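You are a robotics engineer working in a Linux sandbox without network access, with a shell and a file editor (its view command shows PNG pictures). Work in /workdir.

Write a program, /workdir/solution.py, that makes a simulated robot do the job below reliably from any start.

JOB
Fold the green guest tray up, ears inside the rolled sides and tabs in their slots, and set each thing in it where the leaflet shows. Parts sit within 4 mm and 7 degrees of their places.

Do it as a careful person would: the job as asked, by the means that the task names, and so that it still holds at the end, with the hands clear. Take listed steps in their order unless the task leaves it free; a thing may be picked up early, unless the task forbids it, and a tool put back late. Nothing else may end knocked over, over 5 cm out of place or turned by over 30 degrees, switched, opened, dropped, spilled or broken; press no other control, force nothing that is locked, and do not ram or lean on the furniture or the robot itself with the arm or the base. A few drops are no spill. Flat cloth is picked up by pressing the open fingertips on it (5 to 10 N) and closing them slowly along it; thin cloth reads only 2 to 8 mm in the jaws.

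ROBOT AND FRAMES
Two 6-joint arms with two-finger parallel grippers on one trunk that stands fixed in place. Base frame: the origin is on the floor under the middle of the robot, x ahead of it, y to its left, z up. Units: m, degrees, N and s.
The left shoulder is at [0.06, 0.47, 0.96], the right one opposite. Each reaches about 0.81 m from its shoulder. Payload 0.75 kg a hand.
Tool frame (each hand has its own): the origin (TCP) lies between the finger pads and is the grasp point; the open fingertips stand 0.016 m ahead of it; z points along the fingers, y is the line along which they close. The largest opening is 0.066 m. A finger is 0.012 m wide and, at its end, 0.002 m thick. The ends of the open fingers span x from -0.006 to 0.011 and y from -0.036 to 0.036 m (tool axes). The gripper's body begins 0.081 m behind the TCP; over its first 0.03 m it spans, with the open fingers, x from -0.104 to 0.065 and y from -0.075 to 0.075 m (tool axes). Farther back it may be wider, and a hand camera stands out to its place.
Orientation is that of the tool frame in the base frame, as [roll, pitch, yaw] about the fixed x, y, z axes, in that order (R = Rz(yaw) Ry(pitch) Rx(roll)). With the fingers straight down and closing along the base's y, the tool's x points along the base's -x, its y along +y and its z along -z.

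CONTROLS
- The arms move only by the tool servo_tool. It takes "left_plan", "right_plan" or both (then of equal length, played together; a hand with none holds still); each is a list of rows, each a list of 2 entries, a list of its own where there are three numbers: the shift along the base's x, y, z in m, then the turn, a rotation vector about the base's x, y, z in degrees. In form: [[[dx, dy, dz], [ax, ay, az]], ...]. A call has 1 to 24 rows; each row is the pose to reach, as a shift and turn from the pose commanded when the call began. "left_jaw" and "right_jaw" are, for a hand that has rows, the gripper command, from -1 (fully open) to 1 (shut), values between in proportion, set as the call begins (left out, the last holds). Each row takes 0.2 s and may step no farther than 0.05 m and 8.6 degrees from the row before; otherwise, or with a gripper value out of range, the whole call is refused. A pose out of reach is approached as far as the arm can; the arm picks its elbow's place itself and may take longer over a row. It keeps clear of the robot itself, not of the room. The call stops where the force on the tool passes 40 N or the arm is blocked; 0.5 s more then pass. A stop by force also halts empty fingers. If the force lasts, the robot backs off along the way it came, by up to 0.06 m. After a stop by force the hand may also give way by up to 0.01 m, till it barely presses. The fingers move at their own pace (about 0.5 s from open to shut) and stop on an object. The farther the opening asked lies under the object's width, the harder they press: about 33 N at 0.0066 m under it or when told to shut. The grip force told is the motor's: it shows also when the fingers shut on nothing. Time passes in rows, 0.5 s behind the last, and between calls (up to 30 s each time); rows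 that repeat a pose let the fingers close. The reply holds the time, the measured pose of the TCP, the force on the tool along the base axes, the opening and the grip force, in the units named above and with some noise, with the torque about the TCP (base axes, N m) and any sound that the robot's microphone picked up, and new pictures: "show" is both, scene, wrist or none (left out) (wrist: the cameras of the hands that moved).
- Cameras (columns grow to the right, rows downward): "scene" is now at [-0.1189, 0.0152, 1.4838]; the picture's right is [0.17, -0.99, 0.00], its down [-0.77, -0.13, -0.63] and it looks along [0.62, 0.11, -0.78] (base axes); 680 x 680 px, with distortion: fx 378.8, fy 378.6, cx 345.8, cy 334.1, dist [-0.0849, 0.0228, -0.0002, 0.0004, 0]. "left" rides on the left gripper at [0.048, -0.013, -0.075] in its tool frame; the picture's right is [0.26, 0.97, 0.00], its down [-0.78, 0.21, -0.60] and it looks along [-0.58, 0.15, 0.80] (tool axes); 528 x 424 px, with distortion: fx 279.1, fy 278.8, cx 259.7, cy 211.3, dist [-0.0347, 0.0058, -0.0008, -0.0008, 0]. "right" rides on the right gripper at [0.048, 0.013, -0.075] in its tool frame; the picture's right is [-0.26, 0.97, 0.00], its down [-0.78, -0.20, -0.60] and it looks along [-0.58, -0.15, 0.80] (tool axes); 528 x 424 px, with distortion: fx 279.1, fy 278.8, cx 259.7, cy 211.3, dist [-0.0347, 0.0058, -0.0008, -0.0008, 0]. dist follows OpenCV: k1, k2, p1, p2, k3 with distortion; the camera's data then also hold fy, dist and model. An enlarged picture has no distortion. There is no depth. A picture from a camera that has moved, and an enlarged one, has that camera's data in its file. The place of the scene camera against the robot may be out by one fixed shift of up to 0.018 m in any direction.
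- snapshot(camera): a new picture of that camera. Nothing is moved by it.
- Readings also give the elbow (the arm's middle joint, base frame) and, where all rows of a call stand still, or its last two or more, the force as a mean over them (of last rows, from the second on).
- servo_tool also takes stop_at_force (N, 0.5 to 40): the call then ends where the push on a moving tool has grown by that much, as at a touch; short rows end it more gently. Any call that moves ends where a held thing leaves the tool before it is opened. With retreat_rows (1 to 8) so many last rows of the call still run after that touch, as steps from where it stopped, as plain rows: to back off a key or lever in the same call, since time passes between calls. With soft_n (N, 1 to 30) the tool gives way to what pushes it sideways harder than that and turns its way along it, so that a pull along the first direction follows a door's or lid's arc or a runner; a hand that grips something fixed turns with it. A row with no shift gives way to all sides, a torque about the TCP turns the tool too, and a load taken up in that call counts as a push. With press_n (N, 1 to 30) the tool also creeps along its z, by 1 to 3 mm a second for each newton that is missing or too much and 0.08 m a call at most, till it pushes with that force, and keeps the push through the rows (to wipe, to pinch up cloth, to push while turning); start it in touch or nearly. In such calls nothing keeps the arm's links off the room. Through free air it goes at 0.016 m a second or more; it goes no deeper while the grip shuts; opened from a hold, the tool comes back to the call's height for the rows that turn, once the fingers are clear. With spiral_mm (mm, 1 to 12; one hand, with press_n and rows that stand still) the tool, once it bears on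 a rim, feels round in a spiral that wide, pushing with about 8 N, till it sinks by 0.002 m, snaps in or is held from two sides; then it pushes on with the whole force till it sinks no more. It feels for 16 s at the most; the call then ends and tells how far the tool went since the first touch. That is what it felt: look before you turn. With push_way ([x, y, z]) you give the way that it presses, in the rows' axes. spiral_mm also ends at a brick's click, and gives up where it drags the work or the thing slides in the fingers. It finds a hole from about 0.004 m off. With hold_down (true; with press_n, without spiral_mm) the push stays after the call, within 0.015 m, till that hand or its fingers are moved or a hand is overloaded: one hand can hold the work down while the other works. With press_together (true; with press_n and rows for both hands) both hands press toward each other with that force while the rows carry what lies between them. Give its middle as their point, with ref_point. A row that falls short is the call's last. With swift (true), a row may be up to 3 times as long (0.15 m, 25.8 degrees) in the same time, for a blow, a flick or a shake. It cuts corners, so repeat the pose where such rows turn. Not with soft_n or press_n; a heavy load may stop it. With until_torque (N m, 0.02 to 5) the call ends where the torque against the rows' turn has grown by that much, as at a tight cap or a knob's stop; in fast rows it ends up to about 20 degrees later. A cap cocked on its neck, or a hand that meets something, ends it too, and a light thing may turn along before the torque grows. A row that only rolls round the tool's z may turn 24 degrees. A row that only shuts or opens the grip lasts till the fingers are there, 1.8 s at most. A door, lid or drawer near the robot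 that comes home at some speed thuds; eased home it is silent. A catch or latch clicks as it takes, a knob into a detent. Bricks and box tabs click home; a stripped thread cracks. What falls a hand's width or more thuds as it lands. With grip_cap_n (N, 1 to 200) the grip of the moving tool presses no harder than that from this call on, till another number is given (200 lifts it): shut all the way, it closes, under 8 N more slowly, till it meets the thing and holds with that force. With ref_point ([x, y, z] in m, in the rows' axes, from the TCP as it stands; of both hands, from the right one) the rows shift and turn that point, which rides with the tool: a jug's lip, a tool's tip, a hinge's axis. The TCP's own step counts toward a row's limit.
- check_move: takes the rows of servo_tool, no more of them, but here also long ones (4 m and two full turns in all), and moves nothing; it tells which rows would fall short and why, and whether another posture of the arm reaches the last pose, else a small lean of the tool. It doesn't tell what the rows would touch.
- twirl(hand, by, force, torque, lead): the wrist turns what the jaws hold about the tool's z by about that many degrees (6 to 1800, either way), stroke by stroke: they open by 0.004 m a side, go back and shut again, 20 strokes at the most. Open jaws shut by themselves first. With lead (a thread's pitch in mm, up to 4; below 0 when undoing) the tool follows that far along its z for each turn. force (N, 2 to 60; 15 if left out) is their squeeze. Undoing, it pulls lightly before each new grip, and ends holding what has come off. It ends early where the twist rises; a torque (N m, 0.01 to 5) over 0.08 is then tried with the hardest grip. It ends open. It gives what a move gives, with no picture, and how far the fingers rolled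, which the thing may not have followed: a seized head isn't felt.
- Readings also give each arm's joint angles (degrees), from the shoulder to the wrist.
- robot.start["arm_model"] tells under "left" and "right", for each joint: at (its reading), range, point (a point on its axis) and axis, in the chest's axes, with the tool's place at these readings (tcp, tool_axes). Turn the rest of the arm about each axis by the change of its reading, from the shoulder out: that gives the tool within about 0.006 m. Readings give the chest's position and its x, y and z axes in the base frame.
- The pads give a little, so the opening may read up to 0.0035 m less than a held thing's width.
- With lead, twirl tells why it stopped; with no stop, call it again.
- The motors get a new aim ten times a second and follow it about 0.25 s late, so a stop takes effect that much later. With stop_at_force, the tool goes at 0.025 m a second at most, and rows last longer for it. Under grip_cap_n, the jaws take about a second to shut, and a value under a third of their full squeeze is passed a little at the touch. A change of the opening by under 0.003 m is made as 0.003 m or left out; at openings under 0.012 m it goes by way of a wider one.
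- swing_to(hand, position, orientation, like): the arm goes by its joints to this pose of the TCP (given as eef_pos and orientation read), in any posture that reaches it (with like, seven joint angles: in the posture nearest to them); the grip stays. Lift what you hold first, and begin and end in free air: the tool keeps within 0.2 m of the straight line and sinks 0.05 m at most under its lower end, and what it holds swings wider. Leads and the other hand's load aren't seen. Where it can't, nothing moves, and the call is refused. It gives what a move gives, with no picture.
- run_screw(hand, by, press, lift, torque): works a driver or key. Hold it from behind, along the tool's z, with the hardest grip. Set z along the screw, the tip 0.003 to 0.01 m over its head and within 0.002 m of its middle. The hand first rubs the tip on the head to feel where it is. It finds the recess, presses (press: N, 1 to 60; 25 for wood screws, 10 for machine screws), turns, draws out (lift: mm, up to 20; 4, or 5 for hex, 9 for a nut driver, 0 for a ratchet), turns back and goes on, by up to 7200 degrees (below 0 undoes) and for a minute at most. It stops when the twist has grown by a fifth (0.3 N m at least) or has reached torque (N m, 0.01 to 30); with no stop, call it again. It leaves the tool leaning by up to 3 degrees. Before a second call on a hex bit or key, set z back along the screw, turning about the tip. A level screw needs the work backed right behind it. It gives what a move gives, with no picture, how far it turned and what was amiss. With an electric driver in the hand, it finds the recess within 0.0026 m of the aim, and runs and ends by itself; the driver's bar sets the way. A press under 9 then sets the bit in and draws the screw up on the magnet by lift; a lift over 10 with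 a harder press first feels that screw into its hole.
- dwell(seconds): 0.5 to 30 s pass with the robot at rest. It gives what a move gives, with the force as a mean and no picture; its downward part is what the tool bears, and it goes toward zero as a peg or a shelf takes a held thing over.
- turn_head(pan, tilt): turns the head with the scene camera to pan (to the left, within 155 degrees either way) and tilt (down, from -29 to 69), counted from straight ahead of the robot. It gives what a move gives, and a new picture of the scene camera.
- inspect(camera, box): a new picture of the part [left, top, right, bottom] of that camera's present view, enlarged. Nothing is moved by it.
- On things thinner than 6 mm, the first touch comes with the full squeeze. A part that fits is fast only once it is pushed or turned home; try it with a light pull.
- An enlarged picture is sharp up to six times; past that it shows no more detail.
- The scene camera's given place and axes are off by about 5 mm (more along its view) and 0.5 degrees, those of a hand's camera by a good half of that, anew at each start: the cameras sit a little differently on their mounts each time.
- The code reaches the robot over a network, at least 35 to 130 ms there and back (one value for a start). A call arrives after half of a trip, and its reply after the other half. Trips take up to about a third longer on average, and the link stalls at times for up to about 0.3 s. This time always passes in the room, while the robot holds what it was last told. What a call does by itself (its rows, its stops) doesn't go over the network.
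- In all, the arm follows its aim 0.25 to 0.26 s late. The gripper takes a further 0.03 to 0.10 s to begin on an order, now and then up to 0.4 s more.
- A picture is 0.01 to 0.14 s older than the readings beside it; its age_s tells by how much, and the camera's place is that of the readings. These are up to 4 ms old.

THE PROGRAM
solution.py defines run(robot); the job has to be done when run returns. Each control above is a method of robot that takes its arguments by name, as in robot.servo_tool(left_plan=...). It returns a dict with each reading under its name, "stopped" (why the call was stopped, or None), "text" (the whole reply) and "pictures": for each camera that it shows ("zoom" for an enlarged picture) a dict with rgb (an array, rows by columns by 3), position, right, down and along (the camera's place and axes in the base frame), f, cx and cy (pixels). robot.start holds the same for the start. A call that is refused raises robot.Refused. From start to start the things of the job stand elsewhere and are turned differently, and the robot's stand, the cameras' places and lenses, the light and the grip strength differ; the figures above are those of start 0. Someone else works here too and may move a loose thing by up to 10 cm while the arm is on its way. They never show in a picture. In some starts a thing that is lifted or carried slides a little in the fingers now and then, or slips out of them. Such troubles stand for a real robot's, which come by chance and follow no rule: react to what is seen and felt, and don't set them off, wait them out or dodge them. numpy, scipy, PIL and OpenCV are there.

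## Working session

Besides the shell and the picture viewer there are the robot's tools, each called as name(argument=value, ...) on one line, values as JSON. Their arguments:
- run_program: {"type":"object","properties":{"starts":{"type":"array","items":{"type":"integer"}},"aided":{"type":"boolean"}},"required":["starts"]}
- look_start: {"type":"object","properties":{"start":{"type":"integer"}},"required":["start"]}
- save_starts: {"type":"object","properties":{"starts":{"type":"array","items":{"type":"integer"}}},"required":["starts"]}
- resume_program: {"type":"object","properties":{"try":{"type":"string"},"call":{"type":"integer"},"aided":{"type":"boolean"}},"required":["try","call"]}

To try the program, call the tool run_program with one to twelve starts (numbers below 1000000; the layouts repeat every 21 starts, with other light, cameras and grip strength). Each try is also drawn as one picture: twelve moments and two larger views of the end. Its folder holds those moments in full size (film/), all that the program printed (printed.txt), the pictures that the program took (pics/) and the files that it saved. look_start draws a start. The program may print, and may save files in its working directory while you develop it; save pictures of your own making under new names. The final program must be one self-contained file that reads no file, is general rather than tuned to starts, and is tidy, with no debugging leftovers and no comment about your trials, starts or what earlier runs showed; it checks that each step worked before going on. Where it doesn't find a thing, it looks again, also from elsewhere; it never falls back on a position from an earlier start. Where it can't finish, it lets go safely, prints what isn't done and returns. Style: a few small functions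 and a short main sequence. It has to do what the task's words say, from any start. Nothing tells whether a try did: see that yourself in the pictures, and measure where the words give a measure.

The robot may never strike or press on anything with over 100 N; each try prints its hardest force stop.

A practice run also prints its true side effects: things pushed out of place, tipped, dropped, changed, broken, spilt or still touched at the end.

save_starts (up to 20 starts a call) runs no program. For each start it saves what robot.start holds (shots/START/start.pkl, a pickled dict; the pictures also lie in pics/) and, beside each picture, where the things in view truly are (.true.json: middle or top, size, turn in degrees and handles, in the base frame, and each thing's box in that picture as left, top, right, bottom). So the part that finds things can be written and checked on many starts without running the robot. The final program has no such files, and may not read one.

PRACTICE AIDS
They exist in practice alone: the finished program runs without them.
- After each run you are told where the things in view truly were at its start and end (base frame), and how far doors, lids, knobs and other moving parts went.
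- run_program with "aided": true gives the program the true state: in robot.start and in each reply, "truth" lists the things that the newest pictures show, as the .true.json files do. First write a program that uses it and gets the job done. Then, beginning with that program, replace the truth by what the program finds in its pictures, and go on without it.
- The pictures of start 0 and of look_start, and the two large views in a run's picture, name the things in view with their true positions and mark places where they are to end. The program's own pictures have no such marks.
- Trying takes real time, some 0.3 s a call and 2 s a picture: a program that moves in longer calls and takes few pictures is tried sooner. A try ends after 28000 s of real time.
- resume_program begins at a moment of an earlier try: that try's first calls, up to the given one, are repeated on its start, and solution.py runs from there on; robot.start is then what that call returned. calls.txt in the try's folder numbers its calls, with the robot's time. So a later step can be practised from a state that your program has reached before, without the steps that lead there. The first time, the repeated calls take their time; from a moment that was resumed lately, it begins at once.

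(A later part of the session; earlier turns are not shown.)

resume_program(try="047_start2", call=231, aided=true)

```text
start 2: the program ran to its end; ended at 620 s after 87 calls; force stops 0; side effects: none; picture: runs/049_start2/film.png
truly, at the start (base frame, m): green guest tray middle [0.465, -0.042, 0.741], turned -83.0 degrees; mouthwash middle [0.572, -0.307, 0.776], turned 107.0 degrees; hand lotion middle [0.568, 0.231, 0.776], turned -153.0 degrees; guest soap middle [0.426, 0.232, 0.751], turned 4.0 degrees; cotton pad box middle [0.477, -0.285, 0.752], turned 148.0 degrees; lip balm tin middle [0.505, 0.22, 0.75], turned -16.0 degrees; green guest tray left front ear middle [0.374, 0.075, 0.741], turned to -0.0 degrees (shut 90.0, open 0.0); green guest tray left wall top middle [0.446, 0.107, 0.741], turned to -0.0 degrees (shut 90.0, open 0.0); green guest tray left inner wall middle [0.443, 0.13, 0.741], turned to -0.0 degrees (shut 90.0, open 0.0); green guest tray left outer wall middle [0.449, 0.084, 0.741], turned to 0.0 degrees (shut 90.0, open 0.0); green guest tray right front ear middle [0.406, -0.178, 0.741], turned to 0.0 degrees (shut 90.0, open 0.0); green guest tray front wall middle [0.388, -0.052, 0.741], turned to -0.0 degrees (shut 90.0, open 0.0); green guest tray left back ear middle [0.523, 0.094, 0.741], turned to 0.0 degrees (shut 90.0, open 0.0); green guest tray right outer wall middle [0.481, -0.168, 0.741], turned to 0.0 degrees (shut 90.0, open 0.0); green guest tray right wall top middle [0.484, -0.191, 0.741], turned to -0.0 degrees (shut 90.0, open 0.0); green guest tray right inner wall middle [0.487, -0.214, 0.741], turned to -0.0 degrees (shut 90.0, open 0.0)
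truly, at the end (base frame, m): green guest tray middle [0.419, 0.002, 0.741], turned -85.0 degrees; mouthwash middle [0.572, -0.307, 0.776], turned 107.0 degrees; hand lotion middle [0.568, 0.231, 0.776], turned -153.0 degrees; guest soap middle [0.426, 0.232, 0.751], turned 4.0 degrees; cotton pad box middle [0.477, -0.285, 0.752], turned 148.0 degrees; lip balm tin middle [0.505, 0.22, 0.75], turned -16.0 degrees; large flush button middle [0.422, 0.465, 0.761], turned -90.0 degrees; small flush button middle [0.422, 0.392, 0.761], turned -90.0 degrees; small trim ring middle [0.422, 0.319, 0.754], turned -90.0 degrees; cover plate middle [0.546, 0.381, 0.767], turned -90.0 degrees; back plate middle [0.522, 0.615, 0.769], turned -90.0 degrees; flush plate board middle [0.552, 0.605, 0.749], turned -90.0 degrees; green guest tray left inner wall middle [0.406, 0.16, 0.782], turned to 1.3 degrees (shut 90.0, open 0.0); green guest tray left wall top middle [0.408, 0.142, 0.768], turned to 1.2 degrees (shut 90.0, open 0.0); green guest tray right inner wall middle [0.434, -0.171, 0.742], turned to -0.0 degrees (shut 90.0, open 0.0); flush plate leaflet middle [0.684, 0.545, 0.897], turned -90.0 degrees
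truly, parts that move: green guest tray left front ear turns from 90 (shut) to 0 (open) degrees: -0 at the start, -1.2 to 145.4 on the way, 85.6 at the end; green guest tray left wall top turns from 90 (shut) to 0 (open) degrees: -0 at the start, -0 to 1.3 on the way, 1.2 at the end; green guest tray left inner wall turns from 90 (shut) to 0 (open) degrees: -0 at the start, -0 to 1.3 on the way, 1.3 at the end; green guest tray left outer wall turns from 90 (shut) to 0 (open) degrees: 0 at the start, 0 to 74.3 on the way, 36.9 at the end; green guest tray right front ear turns from 90 (shut) to 0 (open) degrees: 0 at the start, -1.2 to 147.6 on the way, 83.1 at the end; green guest tray front wall turns from 90 (shut) to 0 (open) degrees: -0 at the start, -0 to 128.5 on the way, 70 at the end; green guest tray left back ear turns from 90 (shut) to 0 (open) degrees: 0 at the start, -1 to 144.9 on the way, 83.7 at the end; green guest tray right outer wall turns from 90 (shut) to 0 (open) degrees: 0 at the start, 0 to 2.8 on the way, 0.7 at the end
1  1  1 -1 -1 -1]
275|536 tray (415.1 2.2 4.6) 70 66 85 83 84 84 0 -0 0 0 -0 -0
275|536 > crease_end 1
278|543 l 0 [ 0.  -1.5  0. ] q [-0.08  0.24 -0.46 -0.    0.18  0.02] dr [ 1  1 -1  1 -1 -1] at [-67  57  59  22  58   8] [343.  -7.  45.]
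279|544 l 1 [ 1.  -1.9 -0.2] q [ 0.05  0.19 -0.31 -0.03 -0.26  0.11] dr [ 1 -1  1  0 -1  0]
280|545 l 2 [0.2 0.3 0.9] q [ 0.08 -0.25  0.27 -0.09 -0.22  0.2 ] dr [-1 -1  1  0  1 -1]
281|546 l 3 [-0.1  2.5  0.5] q [ 0.02 -0.11  0.14  0.12  0.52 -0.25] dr [-1  1 -1  1  1 -1]
282|547 l 4 [-0.8  0.7 -0.9] q [-0.05  0.04  0.09 -0.01  0.11 -0.19] dr [ 0  1 -1 -1 -1  1]
283|549 l 0 [-0.9  1.  -0.8] q [ 0.03 -0.01  0.11 -0.29  0.13  0.1 ] dr [ 1  1 -1  1 -1  0] at [-66  60  59  23  56   8] [352.  -6.  21.]
284|550 l 1 [ 0.9 -0.6  0.5] q [ 0.04 -0.03 -0.01  0.1  -0.19  0.22] dr [ 0  0 -1  1 -1 -1]
285|550 l 2 [-0.6 -1.   0.7] q [-0.14 -0.02 -0.08  0.13  0.05 -0.33] dr [-1  0  0 -1  1 -1]
286|552 l 3 [-1.4 -0.4 -0.3] q [-0.06  0.02 -0.05 -0.34  0.09  0.02] dr [ 1  0  1 -1 -1  1]
287|553 l 4 [ 0.6  0.  -0.3] q [-0.04 -0.04  0.24  0.42 -0.34 -0.31] dr [ 1  0  1  1 -1  0]
294|575 tray (417.1 2.2 4.6) 70 66 85 83 83 83 18 1 0 1 -0 -0
294|575 > raise_end 1
297|582 r 0 [ -4.   -2.8 -11.1] q [ 0.27  1.17  0.24 -0.44 -0.15  0.12] dr [-1  1 -1 -1 -1  1] at [ 58  42  93 -17  24 -25] [350. -61.  45.]
298|583 r 1 [-1.1 -0.6 -5.6] q [ 0.04  0.71 -0.09  0.08 -0.12  0.36] dr [-1 -1 -1  1  1 -1]
299|584 r 2 [ 0.   0.1 -0.4] q [-0.04  0.02  0.11  0.09 -0.29  0.18] dr [-1 -1  1 -1  1 -1]
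300|586 r 0 [-1.4 -0.6 -2.6] q [ 0.06  0.25  0.06  0.27 -0.01  0.05] dr [-1  1 -1 -1 -1  1] at [ 57  45  91 -18  22 -25] [358. -55.  22.]
301|586 r 1 [-0.4  0.1 -0.6] q [ 0.04  0.07  0.02 -0.03 -0.05 -0.27] dr [-1 -1 -1 -1  0 -1]
302|588 r 2 [-0.9 -0.1 -0.2] q [ 0.06  0.02 -0.07  0.32  0.28 -0.12] dr [-1 -1  0  0  1  1]
303|588 r 3 [ 2.  -0.4  0.4] q [-0.17 -0.01  0.05 -0.5  -0.3   0.21] dr [-1  0  1 -1 -1  1]
304|590 r 4 [-0.4  0.8  0.1] q [ 0.03 -0.01  0.04  0.19 -0.23  0.09] dr [ 1  0 -1  1  1 -1]
308|598 l 0 [1.2 1.4 0.3] q [ 0.24  0.02 -0.19  0.55  0.28 -0.28] dr [-1  1  0 -1 -1  1] at [-30  41 100 -52  31   8] [405. 164.  30.]
309|599 l 1 [-0.1 -0.8 -0.1] q [-0.15  0.06 -0.17  0.39  0.01 -0.31] dr [-1  0  1 -1 -1  1]
310|600 l 2 [-0.6  0.6 -0.7] q [ 0.01 -0.    0.21 -0.24 -0.15  0.18] dr [ 1 -1  1 -1  0  1]
311|601 l 3 [-0.3  0.3 -0. ] q [-0.03 -0.09  0.17 -0.09 -0.18  0.01] dr [ 0  0 -1  1  1 -1]
318|620 tray (421.1 2.3 5.6) 70 66 86 83 84 83 37 1 1 1 -0 -0
```

```bash
cd /workdir && ls && wc -l src/*.py h/*.py && cat build.sh && cat src/00_head.py src/10_arm.py
```

```text
__pycache__
build.sh
cal.pkl
dev
dv.py
h
hm.sh
layouts.pkl
mk.sh
off.py
pics
pre.py
rel.pkl
runs
sel.py
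shots
solution.py
src
start0
summ.py
t1.py
t10.py
t11.py
t12.py
t13.py
t14.py
t15.py
t16.py
t17.py
t18.py
t19.py
t2.py
t20.py
t21.py
t22.py
t23.py
t24.py
t25.py
t26.py
t27.py
t28.py
t29.py
t3.py
t30.py
t31.py
t32.py
t33.py
t4.py
t5.py
t6.py
t7.py
t8.py
t9.py
v6.pkl
x15.pkl
  113 src/00_head.py
  250 src/10_arm.py
  127 src/20_view.py
  154 src/30_tray.py
   68 src/40_calib.py
  112 src/50_things.py
   38 src/55_room.py
   75 src/60_plan.py
   91 src/65_bench.py
  140 src/70_fold.py
   96 src/75_steps.py
   60 src/80_carry.py
  127 src/85_order.py
   41 h/aided.py
   25 h/collect.py
   72 h/harness.py
    9 h/r.py
    9 h/x1.py
 1607 total
#!/bin/bash
# build.sh [dev scripts]: all of src, then the harness and the given dev scripts
cd /workdir
if [ -z "$1" ]; then cat src/*.py > solution.py; else cat src/*.py h/harness.py > solution.py; for f in "$@"; do cat h/$f.py >> solution.py; done; fi
python3 -m py_compile solution.py
"""Fold the green guest tray and set the five things in it.

Lengths are in mm, angles in degrees, forces in N. The axes are those of the base frame,
with z counted from the table top. Poses are 4 x 4 matrices. A hand's pose is that of the
point between its fingertips.
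"""
from copy import copy
from dataclasses import dataclass, field, replace
from itertools import islice, product

import cv2
import numpy as np
from scipy import ndimage
from scipy.optimize import least_squares
from scipy.spatial import cKDTree

TABLE_HEIGHT = 740.0
X, Y, Z = np.eye(3)
ZERO = np.zeros(3)


class Setback(Exception):
    """A step did not go as planned; look again and retry."""


class GiveUp(Exception):
    """The job cannot be finished."""


# ---------------------------------------------------------------- geometry

def cos(angle):
    return np.cos(np.radians(angle))


def sin(angle):
    return np.sin(np.radians(angle))


def wrap(angle, period=360):
    return (angle + period / 2) % period - period / 2


def unit(vectors):
    return vectors / (np.linalg.norm(vectors, axis=-1, keepdims=True) + 1e-12)


def turn(axis, angle=1.0):
    """Rotation matrix for the rotation vector axis * angle."""
    return cv2.Rodrigues(np.radians(np.asarray(axis, float) * angle))[0]


def rotation_vector(rotation):
    return np.degrees(cv2.Rodrigues(np.ascontiguousarray(rotation))[0].ravel())


def frame(origin=ZERO, axes=np.eye(3)):
    pose = np.eye(4)
    pose[:3, :3], pose[:3, 3] = axes, origin
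    return pose


def flat_pose(x, y, yaw, z=0.0):
    return frame([x, y, z], turn(Z, yaw))


def mirror(face, side):
    return np.diag([face, side, 1.0, 1.0])


def pointing(lean, toward, azimuth):
    """Axes of a hand that points down, its body leaning to one azimuth and its camera on another."""
    return turn(turn(Z, toward) @ Y, lean) @ turn(Z, azimuth + 180) @ turn(Y, 180)


def yaw_of(pose):
    return np.degrees(np.arctan2(pose[1, 0], pose[0, 0]))


def nudge(change):
    """Pose for a shift and a rotation vector, given as six numbers."""
    return frame(change[:3], turn(change[3:]))


def swing(point, axis, angle):
    """Pose that turns space about a line."""
    rotation = turn(axis, angle)
    return frame(point - rotation @ point, rotation)


def inverse(pose):
    return frame(-pose[:3, :3].T @ pose[:3, 3], pose[:3, :3].T)


def apply(pose, points):
    return np.asarray(points) @ pose[:3, :3].T + pose[:3, 3]


def difference(start, end):
    """Shift and rotation vector that lead from one pose to another."""
    return end[:3, 3] - start[:3, 3], rotation_vector(end[:3, :3] @ start[:3, :3].T)


def apart(start, end):
    """Distance and angle between two poses."""
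    return np.linalg.norm(difference(start, end), axis=1)


def blend(start, end, part):
    shift, rotation = difference(start, end)
    return frame(start[:3, 3] + part * shift, turn(rotation, part) @ start[:3, :3])


# ---------------------------------------------------------------- the arms

SHOULDER = np.array([60.0, 470.0, 960.0 - TABLE_HEIGHT])
UPPER_ARM, FOREARM, WRIST_TO_TIP, TCP_TO_TIP = 305.9, 300.0, 215.7, 16.0
TOOL_IN_WRIST = np.array([[0.0, 0, 1], [0, 1, 0], [-1, 0, 0]])
WIDEST, CLEAR_HEIGHT = 66.0, 125.0
STIFFNESS = np.array([43, 265, 227, 10, 37, 10.4]) * np.pi / 180   # N m per degree
FRICTION = np.array([0.14, 0.107, 0.40, 0.18, 0.18, 0.12])         # degrees that a joint lags
LINK_MOMENTS = np.array([3.95, 2.6, 0.07])                         # N m, with the link level


def chain(side, joints):
    """Joint axes, a point on each, link directions and the hand's pose."""
    upper = turn(Z, joints[0]) @ turn(Y, joints[1])
    fore = upper @ turn(Y, joints[2] - 90)
    rolled = fore @ turn(X, joints[3])
    hand = rolled @ turn(Y, joints[4])
    shoulder = SHOULDER * [1, side, 1]
    elbow = shoulder + UPPER_ARM * upper[:, 2]
    wrist = elbow + FOREARM * fore[:, 0]
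    axes = np.array([Z, upper[:, 1], upper[:, 1], fore[:, 0], rolled[:, 1], hand[:, 0]])
    points = np.array([shoulder, shoulder, elbow, wrist, wrist, wrist])
    links = np.array([upper[:, 2], fore[:, 0], hand[:, 0]])
    pose = frame(wrist + WRIST_TO_TIP * hand[:, 0], hand @ turn(X, joints[5]) @ TOOL_IN_WRIST)
    return axes, points, links, pose


def forward(side, joints):
    return chain(side, joints)[3]


def shoulder_to_wrist(side, pose):
    return pose[:3, 3] - WRIST_TO_TIP * pose[:3, 2] - SHOULDER * [1, side, 1]


def solve(side, pose):
    """Joint angles for a pose, with the elbow up and the wrist bent forward."""
    way = shoulder_to_wrist(side, pose)
    span = min(np.linalg.norm(way), UPPER_ARM + FOREARM - 0.1)
    pan = np.degrees(np.arctan2(way[1], way[0]))
    rise = np.arctan2(way[2], np.hypot(way[0], way[1]))
    rise += np.arccos((UPPER_ARM**2 + span**2 - FOREARM**2) / (2 * UPPER_ARM * span))
    lean = 90 - np.degrees(rise)
    elbow = np.degrees(np.arccos((span**2 - UPPER_ARM**2 - FOREARM**2) / (2 * UPPER_ARM * FOREARM)))
    m = (turn(Z, pan) @ turn(Y, lean + elbow - 90)).T @ pose[:3, :3] @ TOOL_IN_WRIST.T
    wrist = np.arctan2([m[1, 0], np.hypot(m[0, 1], m[0, 2]), m[0, 1]], [-m[2, 0], m[0, 0], m[0, 2]])
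    return np.r_[pan, lean, elbow, np.degrees(wrist)]


def sag(side, joints):
    """How far the arm's weight bends each joint."""
    axes, _, links, _ = chain(side, joints)
    carried = np.array([[1, 1, 1], [1, 1, 1], [0, 1, 1], [0, 0, 1], [0, 0, 1], [0, 0, 1]])
    return (axes @ np.cross(links, -Z).T * carried) @ LINK_MOMENTS / STIFFNESS


def wind_up(side, joints, force):
    """How far past its place each joint has to be aimed for the fingertips to exert a force."""
    axes, points, _, pose = chain(side, joints)
    return (axes * np.cross(pose[:3, 3] - points, force)).sum(1) / 1000 / STIFFNESS


@dataclass
class Step:
    """A pose to move to, the opening to have on the way and the force to exert there."""
    pose: np.ndarray
    jaws: float
    force: np.ndarray = field(default_factory=ZERO.copy)
    pace: float = 20.0          # mm for each row
    exact: bool = False         # work off the hand's error there
    holding: bool = False       # something is carried and must not leave the fingers

    def moved(self, pose):
        """The step as seen from a frame in which its own has this pose, mirrored or not."""
        mirror = np.diag([1, np.sign(np.linalg.det(pose)), 1, 1])
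        return replace(self, pose=pose @ self.pose @ mirror, force=pose[:3, :3] @ self.force)


class Hand:
    """One arm, with a model of its soft joints and of the errors of its readings."""

    def __init__(self, name, side, reply):
        self.name, self.side = name, side
        self.offsets, self.foot_error, self.mount_error = np.zeros(6), np.eye(4), np.eye(4)
        self.extra_lag, self.drive = np.zeros(6), np.zeros(6)
        self.read(reply)
        self.resync()
        self.aim, self.force = self.joints, ZERO

    def read(self, reply):
        roll, pitch, yaw = reply[self.name + "_orientation"]
        tcp = frame(np.array(reply[self.name + "_eef_pos"]) * 1000 - TABLE_HEIGHT * Z,
                    turn(Z, yaw) @ turn(Y, pitch) @ turn(X, roll))
        self.reading = solve(self.side, tcp @ frame(TCP_TO_TIP * Z))
        self.opening = reply[self.name + "_opening"] * 1000

    @property
    def joints(self):
        return self.reading + self.offsets

    @property
    def pose(self):
        return self.pose_at(self.joints)

    def pose_at(self, joints):
        return self.foot_error @ forward(self.side, joints)

    def joints_for(self, pose):
        return solve(self.side, inverse(self.foot_error) @ pose)

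    def camera(self, reading, stated):
        """True pose of the hand's camera, from the pose that the robot states for it."""
        mount = inverse(forward(self.side, reading)) @ stated
        return self.pose_at(reading + self.offsets) @ mount @ self.mount_error

    def resync(self):
        """Take over the robot's command after it has reset it to the measured pose."""
        self.command = self.tcp(self.reading - sag(self.side, self.joints))

    def learn(self):
        """Put half of an error down to friction and half to the command not being where it was thought."""
        extra = self.extra_lag + self.drive * (self.aim - self.joints) / 2
        self.extra_lag = np.clip(extra, -0.12, 0.12)
        shift, rotation = difference(self.tcp(self.aim - self.offsets), self.tcp(self.reading))
        self.command = frame(self.command[:3, 3] + shift / 2, turn(rotation, 0.5) @ self.command[:3, :3])

    def tcp(self, reading):
        return forward(self.side, reading) @ frame(-TCP_TO_TIP * Z)

    def targets(self, steps):
        """One pair of joint angles and force for each row on the way through the steps."""
        pose, force, targets = self.pose_at(self.aim), self.force, []
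        for step in steps:
            distance, angle = apart(pose, step.pose)
            count = int(np.ceil(max(distance / step.pace, angle / 5,
                                    np.linalg.norm(step.force - force) / 4, 1)))
            for part in np.arange(1, count + 1) / count:
                targets.append((self.joints_for(blend(pose, step.pose, part)),
                                force + part * (step.force - force)))
            pose, force = step.pose, step.force
        return targets

    def rows(self, targets, moving):
        """Rows for servo_tool, with sag, friction and the wanted force allowed for."""
        start, rows, self.drive = self.command, [], np.zeros(6)
        before = self.joints + wind_up(self.side, self.joints, self.force)
        for self.aim, self.force in targets:
            wanted = self.aim + wind_up(self.side, self.aim, self.force)
            self.drive, before = np.clip(self.drive + (wanted - before) / 0.06, -1, 1) * moving, wanted
            bend = sag(self.side, self.aim)
            lag = FRICTION + self.extra_lag + [0, 0.66 * abs(bend[1]), 0, 0, 0, 0]
            tcp = self.tcp(wanted - self.offsets - bend + self.drive * lag)
            excess = max(apart(self.command, tcp) / [48, 8.3])
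            self.command = tcp if excess < 1 else blend(self.command, tcp, 1 / excess)
            shift, rotation = difference(start, self.command)
            rows.append([list(shift / 1000), list(rotation)])
        return rows


class Rig:
    """The robot: two hands, of which one moves at a time, and the cameras."""

    def __init__(self, robot):
        self.robot = robot
        self.hands = [Hand("left", 1, robot.start), Hand("right", -1, robot.start)]
        self.scene_error = np.eye(4)
        self.scene_picture = robot.start["pictures"]["scene"]

    def other(self, hand):
        return self.hands[hand is self.hands[0]]

    def call(self, control, **arguments):
        reply = getattr(self.robot, control)(**arguments)
        for hand in self.hands:
            if hand.name + "_eef_pos" in reply:
                hand.read(reply)
        return reply

    def play(self, hand, targets, step):
        """Move a hand through the targets while the other one keeps its pose and its push."""
        idle = self.other(hand)
        while targets:
            batch, targets = targets[:24], targets[24:]
            plans = {hand.name + "_plan": hand.rows(batch, True),
                     idle.name + "_plan": idle.rows([(idle.aim, idle.force)] * len(batch), False),
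                     hand.name + "_jaw": float(np.clip(1 - 2 * step.jaws / WIDEST, -1, 1))}
            stopped = self.call("servo_tool", **plans)["stopped"]
            if not stopped:
                continue
            hand.resync()
            idle.resync()
            if step.holding or "held thing" not in stopped:
                hand.aim, hand.force = hand.joints, ZERO
                raise Setback(stopped)
            done = np.argmin([apart(hand.pose, hand.pose_at(aim))[0] for aim, _ in batch])
            targets = batch[min(done + 1, len(batch) - 1):] + targets

    def settle(self, hand, step):
        """Work off what is left of a hand's error in free air."""
        for _ in range(4):
            distance, angle = apart(hand.pose, step.pose)
            if distance < 0.6 and angle < 0.4:
                return
            hand.learn()
            self.play(hand, [(hand.aim, hand.force)] * 2, step)

    def follow(self, hand, steps):
        """Move a hand through steps, in as few calls as they allow."""
        pending = []
        for step, following in zip(steps, steps[1:] + [None]):
            pending.append(step)
            if step.exact or not following or following.jaws != step.jaws:
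                self.play(hand, hand.targets(pending + [step]), step)
                pending = []
            if step.exact:
                self.settle(hand, step)

    def travel(self, hand, step):
        """Swing a hand by its joints to a step, high over the table on the way."""
        start, goal = hand.pose_at(hand.aim), step.pose.copy()
        start[2, 3], goal[2, 3] = max(start[2, 3], CLEAR_HEIGHT), max(goal[2, 3], CLEAR_HEIGHT)
        first, last = hand.joints_for(start), hand.joints_for(goal)
        route = [hand.pose_at(joints) for joints in np.linspace(first, last, int(np.abs(last - first).max() // 10) + 2)]
        for pose, height in zip(route, np.linspace(start[2, 3], goal[2, 3], len(route))):
            pose[2, 3] = max(pose[2, 3], height)
        self.follow(hand, [replace(step, pose=pose, pace=30, exact=False) for pose in route] + [step])

    def park(self, hand):
        pose = frame([330, 450 * hand.side, 190], pointing(0, 0, 180 - 30 * hand.side))
        if apart(hand.pose, pose)[0] > 20:
            self.travel(hand, Step(pose, WIDEST))

    def hand_view(self, hand):
        view = View(self.robot.snapshot(camera=hand.name)["pictures"][hand.name])
        view.pose = hand.camera(hand.reading, view.stated)
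        return view

    def turn_head(self, pan, tilt):
        self.scene_picture = self.call("turn_head", pan=pan, tilt=tilt)["pictures"]["scene"]
        return View(self.scene_picture, self.scene_error)

    def zoom(self, point, size):
        """Enlarged view of the scene camera, so many mm across at a point."""
        whole = View(self.scene_picture, self.scene_error)
        half = whole.focal[0] * size / 2 / ((point - whole.eye) @ whole.pose[:3, 2])
        middle = np.clip(whole.project(point), half, np.array(whole.rgb.shape[1::-1]) - 1 - half)
        reply = self.robot.inspect(camera="scene", box=[int(edge) for edge in np.r_[middle - half, middle + half]])
        return View(reply["pictures"]["zoom"], self.scene_error)
```

```bash
cd /workdir && cat src/20_view.py src/30_tray.py src/40_calib.py
```

```text
# ---------------------------------------------------------------- pictures

class View:
    """A picture without distortion, and the pose of the camera that took it."""

    def __init__(self, picture, error=np.eye(4)):
        self.focal = np.array([picture["f"], picture.get("fy") or picture["f"]])
        self.centre = np.array([picture["cx"], picture["cy"]])
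        self.rgb = np.asarray(picture["rgb"])
        if picture.get("dist") is not None:
            lens = np.vstack([np.column_stack([np.diag(self.focal), self.centre]), Z])
            self.rgb = cv2.undistort(self.rgb, lens, np.array(picture["dist"], float))
        self.rgb = self.rgb.astype(np.float32)
        axes = np.column_stack([picture[name] for name in ("right", "down", "along")])
        self.stated = frame(np.array(picture["position"]) * 1000 - TABLE_HEIGHT * Z, axes)
        self.pose = error @ self.stated

    @property
    def eye(self):
        return self.pose[:3, 3]

    def project(self, points):
        local = (points - self.eye) @ self.pose[:3, :3]
        return self.centre + self.focal * local[..., :2] / np.maximum(local[..., 2:], 5)

    def rays(self, pixels):
        slopes = (pixels - self.centre) / self.focal
        return slopes @ self.pose[:3, :2].T + self.pose[:3, 2]

    def on_level(self, pixels, height=0.0):
        """Where the rays through these pixels meet a level plane."""
        rays = self.rays(pixels)
        return self.eye + rays * (height - self.eye[2]) / np.minimum(rays[..., 2:], -1e-3)

    def sample(self, image, pixels):
        return ndimage.map_coordinates(image, [pixels[..., 1], pixels[..., 0]], order=1, mode="nearest")

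    def contains(self, pixels, border=4):
        return ((pixels > border) & (pixels < np.array(self.rgb.shape[1::-1]) - 1 - border)).all(-1)

    def paint(self, polygons):
        """Mask of the pixels covered by polygons in space."""
        mask = np.zeros(self.rgb.shape[:2], np.uint8)
        for polygon in polygons:
            corners = np.clip(self.project(polygon), -3e4, 3e4)
            cv2.fillPoly(mask, [np.round(corners * 16).astype(np.int32)], 1, shift=4)
        return mask > 0


def opened(mask, width):
    return cv2.morphologyEx(mask.astype(np.uint8), cv2.MORPH_OPEN, np.ones((width, width), np.uint8)) > 0


def grown(mask, width):
    return cv2.dilate(mask.astype(np.uint8), np.ones((2 * width + 1,) * 2, np.uint8)) > 0


def blobs(mask, smallest):
    """Masks of the connected parts of a mask, the largest first."""
    _, labels, stats, _ = cv2.connectedComponentsWithStats(mask.astype(np.uint8), connectivity=4)
    areas = stats[1:, cv2.CC_STAT_AREA]
    return [labels == index + 1 for index in np.argsort(-areas) if areas[index] >= smallest]


def pixels_of(mask):
    return np.argwhere(mask)[:, ::-1].astype(float)


def borders(view, strength, inside):
    """Points where an image falls off steeply beside a mask, with the outward normals there."""
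    smooth = cv2.GaussianBlur(strength, (0, 0), 0.9)
    fall = -np.dstack(np.gradient(smooth)[::-1])
    steep = np.linalg.norm(fall, axis=2)
    candidates = grown(inside, 3) & (steep > 2) & (steep > 0.12 * smooth)
    points, normals = pixels_of(candidates), unit(fall[candidates])
    before, here, after = (view.sample(steep, points + k * normals) for k in (-1, 0, 1))
    points += normals * (0.5 * (before - after) / np.minimum(before - 2 * here + after, -1e-6))[:, None]
    within = view.sample(smooth, points - 2.5 * normals)
    beyond = np.minimum(*(view.sample(smooth, points + k * normals) for k in (1.5, 3)))
    good = (here >= before) & (here > after) & (beyond < 0.5 * within) & view.contains(points)
    good &= view.sample(inside.astype(np.float32), points - 2.5 * normals) > 0.5
    return points[good], normals[good]


def match(view, seen, outline, gate):
    """Pair border points with the nearest like-facing points of an outline in space."""
    (pixels, normals), (points, tangents, outwards) = seen, outline
    drawn = view.project(points)
    along = unit(view.project(points + tangents) - drawn)
    across = along[:, ::-1] * [1, -1]
    across *= np.sign(((view.project(points + outwards) - drawn) * across).sum(1))[:, None]
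    spacing = 2 * view.focal[0] / np.linalg.norm(points - view.eye, axis=1).min()
    weight = 2 * gate + 2 * spacing
    distance, nearest = cKDTree(np.c_[drawn, weight * across]).query(np.c_[pixels, weight * normals])
    miss = ((drawn[nearest] - pixels) * across[nearest]).sum(1)
    good = (distance < 1.3 * gate + spacing) & (np.abs(miss) < gate)
    return good, nearest, across[nearest]


def fit(model, sights, prior, spread, gates, start=None):
    """Adjust numbers so that outlines meet the borders seen.

    model(numbers) gives a pair of camera pose and thing's pose for each sight, which is a view,
    its border points and the thing's outline. Returns the numbers and each sight's share of
    border points that were met.
    """
    def misses(numbers, pairs, gate):
        errors = [(numbers - prior) / spread]
        for (view, _, _), (camera, thing), (points, pixels, across) in zip(sights, model(numbers), pairs):
            view.pose = camera
            miss = ((view.project(apply(thing, points)) - pixels) * across).sum(1) / (0.3 * gate)
            errors.append(np.sign(miss) * np.sqrt(np.log1p(miss**2) * 40 / (len(miss) + 100)))
        return np.concatenate(errors)

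    numbers, shares = np.array(prior if start is None else start, float), []
    for gate in gates:
        pairs, shares = [], []
        for (view, seen, outline), (camera, thing) in zip(sights, model(numbers)):
            view.pose = inverse(thing) @ camera
            good, nearest, across = match(view, seen, outline, gate)
            pairs.append((outline[0][nearest[good]], seen[0][good], across[good]))
            shares.append(good.sum() / max(len(good), 1))
        numbers = least_squares(misses, numbers, x_scale=spread, max_nfev=6, args=(pairs, gate)).x
    misses(numbers, pairs, gates[-1])
    return numbers, np.array(shares)


# ---------------------------------------------------------------- the tray

CARD = 1.6
HALF_WIDTH, HALF_LENGTH, WALL = 56.0, 105.9, 42.1
EAR_CREASE, END_FLAP = 103.5, 87.1
FRONT, BACK, LEFT, RIGHT = -1, 1, 1, -1
STANDING = 58.0             # a long wall counts as folded from this angle on


@dataclass
class Panel:
    """A panel as it lies in the flat blank, and the crease that joins it to its parent."""
    parent: object
    pivot: tuple
    axis: np.ndarray
    corners: np.ndarray


def blank_panels():
    def flat(corners, face=1, side=1):
        return np.array([[x * face, y * side, CARD / 2] for x, y in corners])

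    def strip(near, far, near_half, far_half, side):
        return flat([(-near_half, near), (near_half, near), (far_half, far), (-far_half, far)], side=side)

    panels = {"base": Panel(None, (0, 0), Z, strip(-105.9, 105.9, 56, 56, 1))}
    for face in (FRONT, BACK):
        corners = flat([(56, -103.5), (98.2, -103.5), (98.2, 103.5), (56, 103.5)], face)
        panels["wall", face] = Panel("base", (56 * face, 0), -face * Y, corners)
    for face, side in product((FRONT, BACK), (LEFT, RIGHT)):
        corners = flat([(58, 103.5), (96.5, 103.5), (94.4, 130), (81.1, 155.2), (62, 155.2)], face, side)
        panels["ear", face, side] = Panel(("wall", face), (0, EAR_CREASE * side), side * X, corners)
    for side in (LEFT, RIGHT):
        panels["outer", side] = Panel("base", (0, 105.9 * side), side * X, strip(105.9, 147.9, 56.4, 56.4, side))
        panels["top", side] = Panel(("outer", side), (0, 147.9 * side), side * X, strip(147.9, 152.6, 55.4, 55.4, side))
        panels["inner", side] = Panel(("top", side), (0, 152.6 * side), side * X,
                                      strip(152.6, 193, 53.4, 50.7, side))
    return panels


PANELS = blank_panels()
SLOTS = [np.array([[x * face, y * side, CARD] for x, y in ((17.6, 99.3), (41.3, 99.3), (41.3, 102.8), (17.6, 102.8))])
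         for face, side in product((FRONT, BACK), (LEFT, RIGHT))]


def rim(corners, spacing=3.0):
    """Points along a polygon's edges, with the edges' directions and the way out of the polygon."""
    points, tangents, outwards = [], [], []
    for start, end in zip(corners, np.roll(corners, -1, 0)):
        count = int(np.linalg.norm(end - start) / spacing) + 1
        tangent, away = unit(end - start), start - corners.mean(0)
        points.append(start + np.outer((np.arange(count) + 0.5) / count, end - start))
        tangents.append([tangent] * count)
        outwards.append([unit(away - tangent * (away @ tangent))] * count)
    return np.vstack(points), np.vstack(tangents), np.vstack(outwards)


def joined(outlines):
    return tuple(np.vstack(part) for part in zip(*outlines))


RIMS = {name: rim(panel.corners) for name, panel in PANELS.items()}
SLOT_RIMS = joined((points, tangents, -outwards) for points, tangents, outwards in map(rim, SLOTS))


@dataclass
class Tray:
    """The tray's pose (x to the back, y to the left) and the angle of each crease."""
    pose: np.ndarray
    angles: dict = field(default_factory=lambda: dict.fromkeys(PANELS, 0.0))

    def placed(self, name):
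        """Pose that takes a panel from the flat blank to its place in the tray's frame."""
        panel = PANELS[name]
        if panel.parent is None:
            return np.eye(4)
        return self.placed(panel.parent) @ swing(np.r_[panel.pivot, CARD / 2], panel.axis, self.angles[name])

    def locked(self, side):
        return sum(self.angles[name, side] for name in ("outer", "top", "inner")) > 255

    def polygons(self):
        return [apply(self.pose @ self.placed(name), panel.corners) for name, panel in PANELS.items()]

    def outline(self, view):
        """The edges that bound the tray in a view, in the tray's frame."""
        eye, outlines, polygons = apply(inverse(self.pose), view.eye), [], []
        for name, (points, tangents, outwards) in RIMS.items():
            pose = self.placed(name)
            facing = np.sign(apply(inverse(pose), eye)[2] - CARD / 2)
            polygons.append(apply(pose, PANELS[name].corners))
            outlines.append((apply(pose, points + facing * CARD / 2 * Z),
                             tangents @ pose[:3, :3].T, outwards @ pose[:3, :3].T))
        points, tangents, outwards = joined(outlines)
        free = ~np.any([in_line(eye, polygon, points + 3 * outwards) for polygon in polygons], 0)
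        return joined([SLOT_RIMS, (points[free], tangents[free], outwards[free])])


def in_line(eye, polygon, points):
    """Which points lie before or behind a convex polygon, as seen from the eye."""
    sides = np.cross(polygon - eye, np.roll(polygon, -1, 0) - eye)
    return ((points - eye) @ sides.T * np.sign(sides[0] @ (polygon[2] - eye)) > 0).all(1)


def green(view):
    red, grn, blue = cv2.split(cv2.GaussianBlur(view.rgb, (0, 0), 0.8))
    return (grn - red > 0.16 * grn + 3) & (grn > 1.05 * blue)


def gripper(view):
    """Mask of the dark parts of the robot."""
    smooth = cv2.GaussianBlur(view.rgb, (0, 0), 0.8)
    return opened((smooth.max(2) < 105) & (np.ptp(smooth, axis=2) < 0.3 * smooth.max(2) + 4) & ~green(view), 5)


def card_mask(view, tray, slack):
    """The green in a view that belongs to the tray and not to the leaflet."""
    expected = grown(view.paint(tray.polygons()), slack)
    mask = np.zeros_like(expected)
    for blob in blobs(green(view), 60):
        if expected[blob].mean() > 0.5:
            mask |= blob
    return mask


def card_sight(view, tray, slack):
    points, normals = borders(view, view.rgb[..., 1] - view.rgb[..., 0], card_mask(view, tray, slack))
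    clear = view.sample(grown(gripper(view), 3).astype(np.float32), points) < 0.5
    return view, (points[clear], normals[clear]), tray.outline(view)


def spread_on_table(view, mask):
    """Middle, direction of the short axis and area of a mask that is laid on the table."""
    points = view.on_level(pixels_of(mask))
    weights = ((points - view.eye) @ view.pose[:3, 2])**3 / (view.eye[2] * view.focal.prod())
    middle = np.average(points, 0, weights)
    short = np.linalg.eigh(np.cov(points[:, :2].T, aweights=weights))[1][:, 0]
    return middle, wrap(np.degrees(np.arctan2(short[1], short[0])), 180), weights.sum()


def roughly_place(view, tray):
    """Shift and turn the tray onto the largest green patch that lies on the table."""
    patches = [spread_on_table(view, blob) for blob in blobs(grown(opened(green(view), 3), 1), 800)[:12]]
    patches = [patch for patch in patches if patch[0][0] < 620 and patch[2] > 15000]
    if not patches:
        raise Setback("the tray is not in view")
    middle, direction, _ = max(patches, key=lambda patch: patch[2])
    tray.pose = flat_pose(*middle[:2], direction)
    for _ in range(2):
        drawn, drawn_direction, _ = spread_on_table(view, view.paint(tray.polygons()))
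        x, y, _ = tray.pose[:3, 3] + middle - drawn
        tray.pose = flat_pose(x, y, yaw_of(tray.pose) + wrap(direction - drawn_direction, 180))


# ---------------------------------------------------------------- calibration

SCENE_SPREAD = [10, 10, 10, 0.6, 0.6, 0.6]
HAND_SPREAD = [2, 1, 1, 4, 2.5, 2.5,        # joints
               5, 3, 2, 0.4, 0.4, 0.1,      # foot of the arm
               3, 3, 3, 0.4, 0.4, 0.4]      # mount of the camera
VIEWPOINTS = [(-90, 120, 120, 5, 90, 180), (-130, 40, 120, 20, 90, 170), (-110, 60, 120, 35, 110, 150),
              (-120, 150, 110, 15, 20, 200), (-40, 190, 150, 10, 180, 135), (-60, 170, 110, 20, 90, 90),
              (30, 260, 130, 0, 90, 90), (-20, 130, 120, 30, 130, 45)]


def finger_outline():
    """The edges of the open fingertips that the hand's camera sees."""
    near, far = np.array([7.8, 33.75, 0.7]), np.array([-2.3, 33.2, 0.7])
    edges = ((near - 0.5 * Y, far, Z - Y), (near, near + [3.9, 9.6, -20], X + Z / 2), (far, far + [-7, 1.9, -20], -Y))
    parts = np.linspace(0.1, 0.9, 8)[:, None]
    outline = joined((start + parts * (end - start), [unit(end - start)] * 8, [unit(outward)] * 8)
                     for start, end, outward in edges)
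    return joined([outline, [part * [1, -1, 1] for part in outline]])


def finger_sight(views):
    """What stays dark in all views of a hand is its fingers."""
    darkness = np.clip(150 - np.percentile([view.rgb.max(2) for view in views], 85, axis=0), 0, 100)
    view = copy(views[0])
    return view, borders(view, darkness.astype(np.float32), darkness > 60), finger_outline()


def photograph_blank(rig, tray, hand):
    """Readings and views of one hand from several places over the blank."""
    shots = []
    for x, y, z, lean, toward, azimuth in VIEWPOINTS:
        step = Step(frame([x, y, z], pointing(lean, toward, azimuth)), WIDEST)
        pose = step.moved(tray.pose @ mirror(1, hand.side)).pose
        while np.linalg.norm(shoulder_to_wrist(hand.side, pose)) > 585:
            pose[:2, 3] -= 10 * unit(shoulder_to_wrist(hand.side, pose)[:2])
        rig.travel(hand, Step(pose, WIDEST, exact=len(shots) % 3 == 0))
        shots.append((rig.hand_view(hand), hand.reading))
    rig.park(hand)
    return shots


def calibrate(rig, tray, scene, shots):
    """Find the errors of the joints and cameras from pictures of the flat blank."""
    def model(numbers):
        cameras, fingers = [scene.stated @ nudge(numbers[3:9])], []
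        for hand, (offsets, foot, mount) in zip(rig.hands, numbers[9:].reshape(2, 3, 6)):
            shoulder = frame(SHOULDER * [1, hand.side, 1])
            hand.offsets, hand.mount_error = offsets, nudge(mount)
            hand.foot_error = shoulder @ nudge(foot) @ inverse(shoulder)
            cameras += [hand.camera(reading, view.stated) for view, reading in shots[hand]]
            fingers.append((cameras[-1], hand.pose_at(shots[hand][-1][1] + offsets)))
        return [(camera, flat_pose(*numbers[:3])) for camera in cameras] + fingers

    views = [scene] + [view for hand in rig.hands for view, _ in shots[hand]]
    fingers = [finger_sight([view for view, _ in shots[hand]]) for hand in rig.hands]
    prior, spread = np.r_[tray.pose[:2, 3], yaw_of(tray.pose), np.zeros(42)], np.r_[30, 30, 5, SCENE_SPREAD, HAND_SPREAD * 2]
    numbers = prior
    for slack, extra, gates in ((25, [], (60, 40, 28, 18, 12)), (6, fingers, (12, 12, 7, 4, 2.5, 2, 2))):
        sights = [card_sight(view, tray, slack) for view in views] + extra
        numbers, shares = fit(model, sights, prior, spread, gates, numbers)
        tray.pose = flat_pose(*numbers[:3])
    rig.scene_error = scene.pose @ inverse(scene.stated)
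    for hand in rig.hands:
        hand.aim = hand.joints
    return np.median(shares) > 0.7 and shares[0] > 0.7
```

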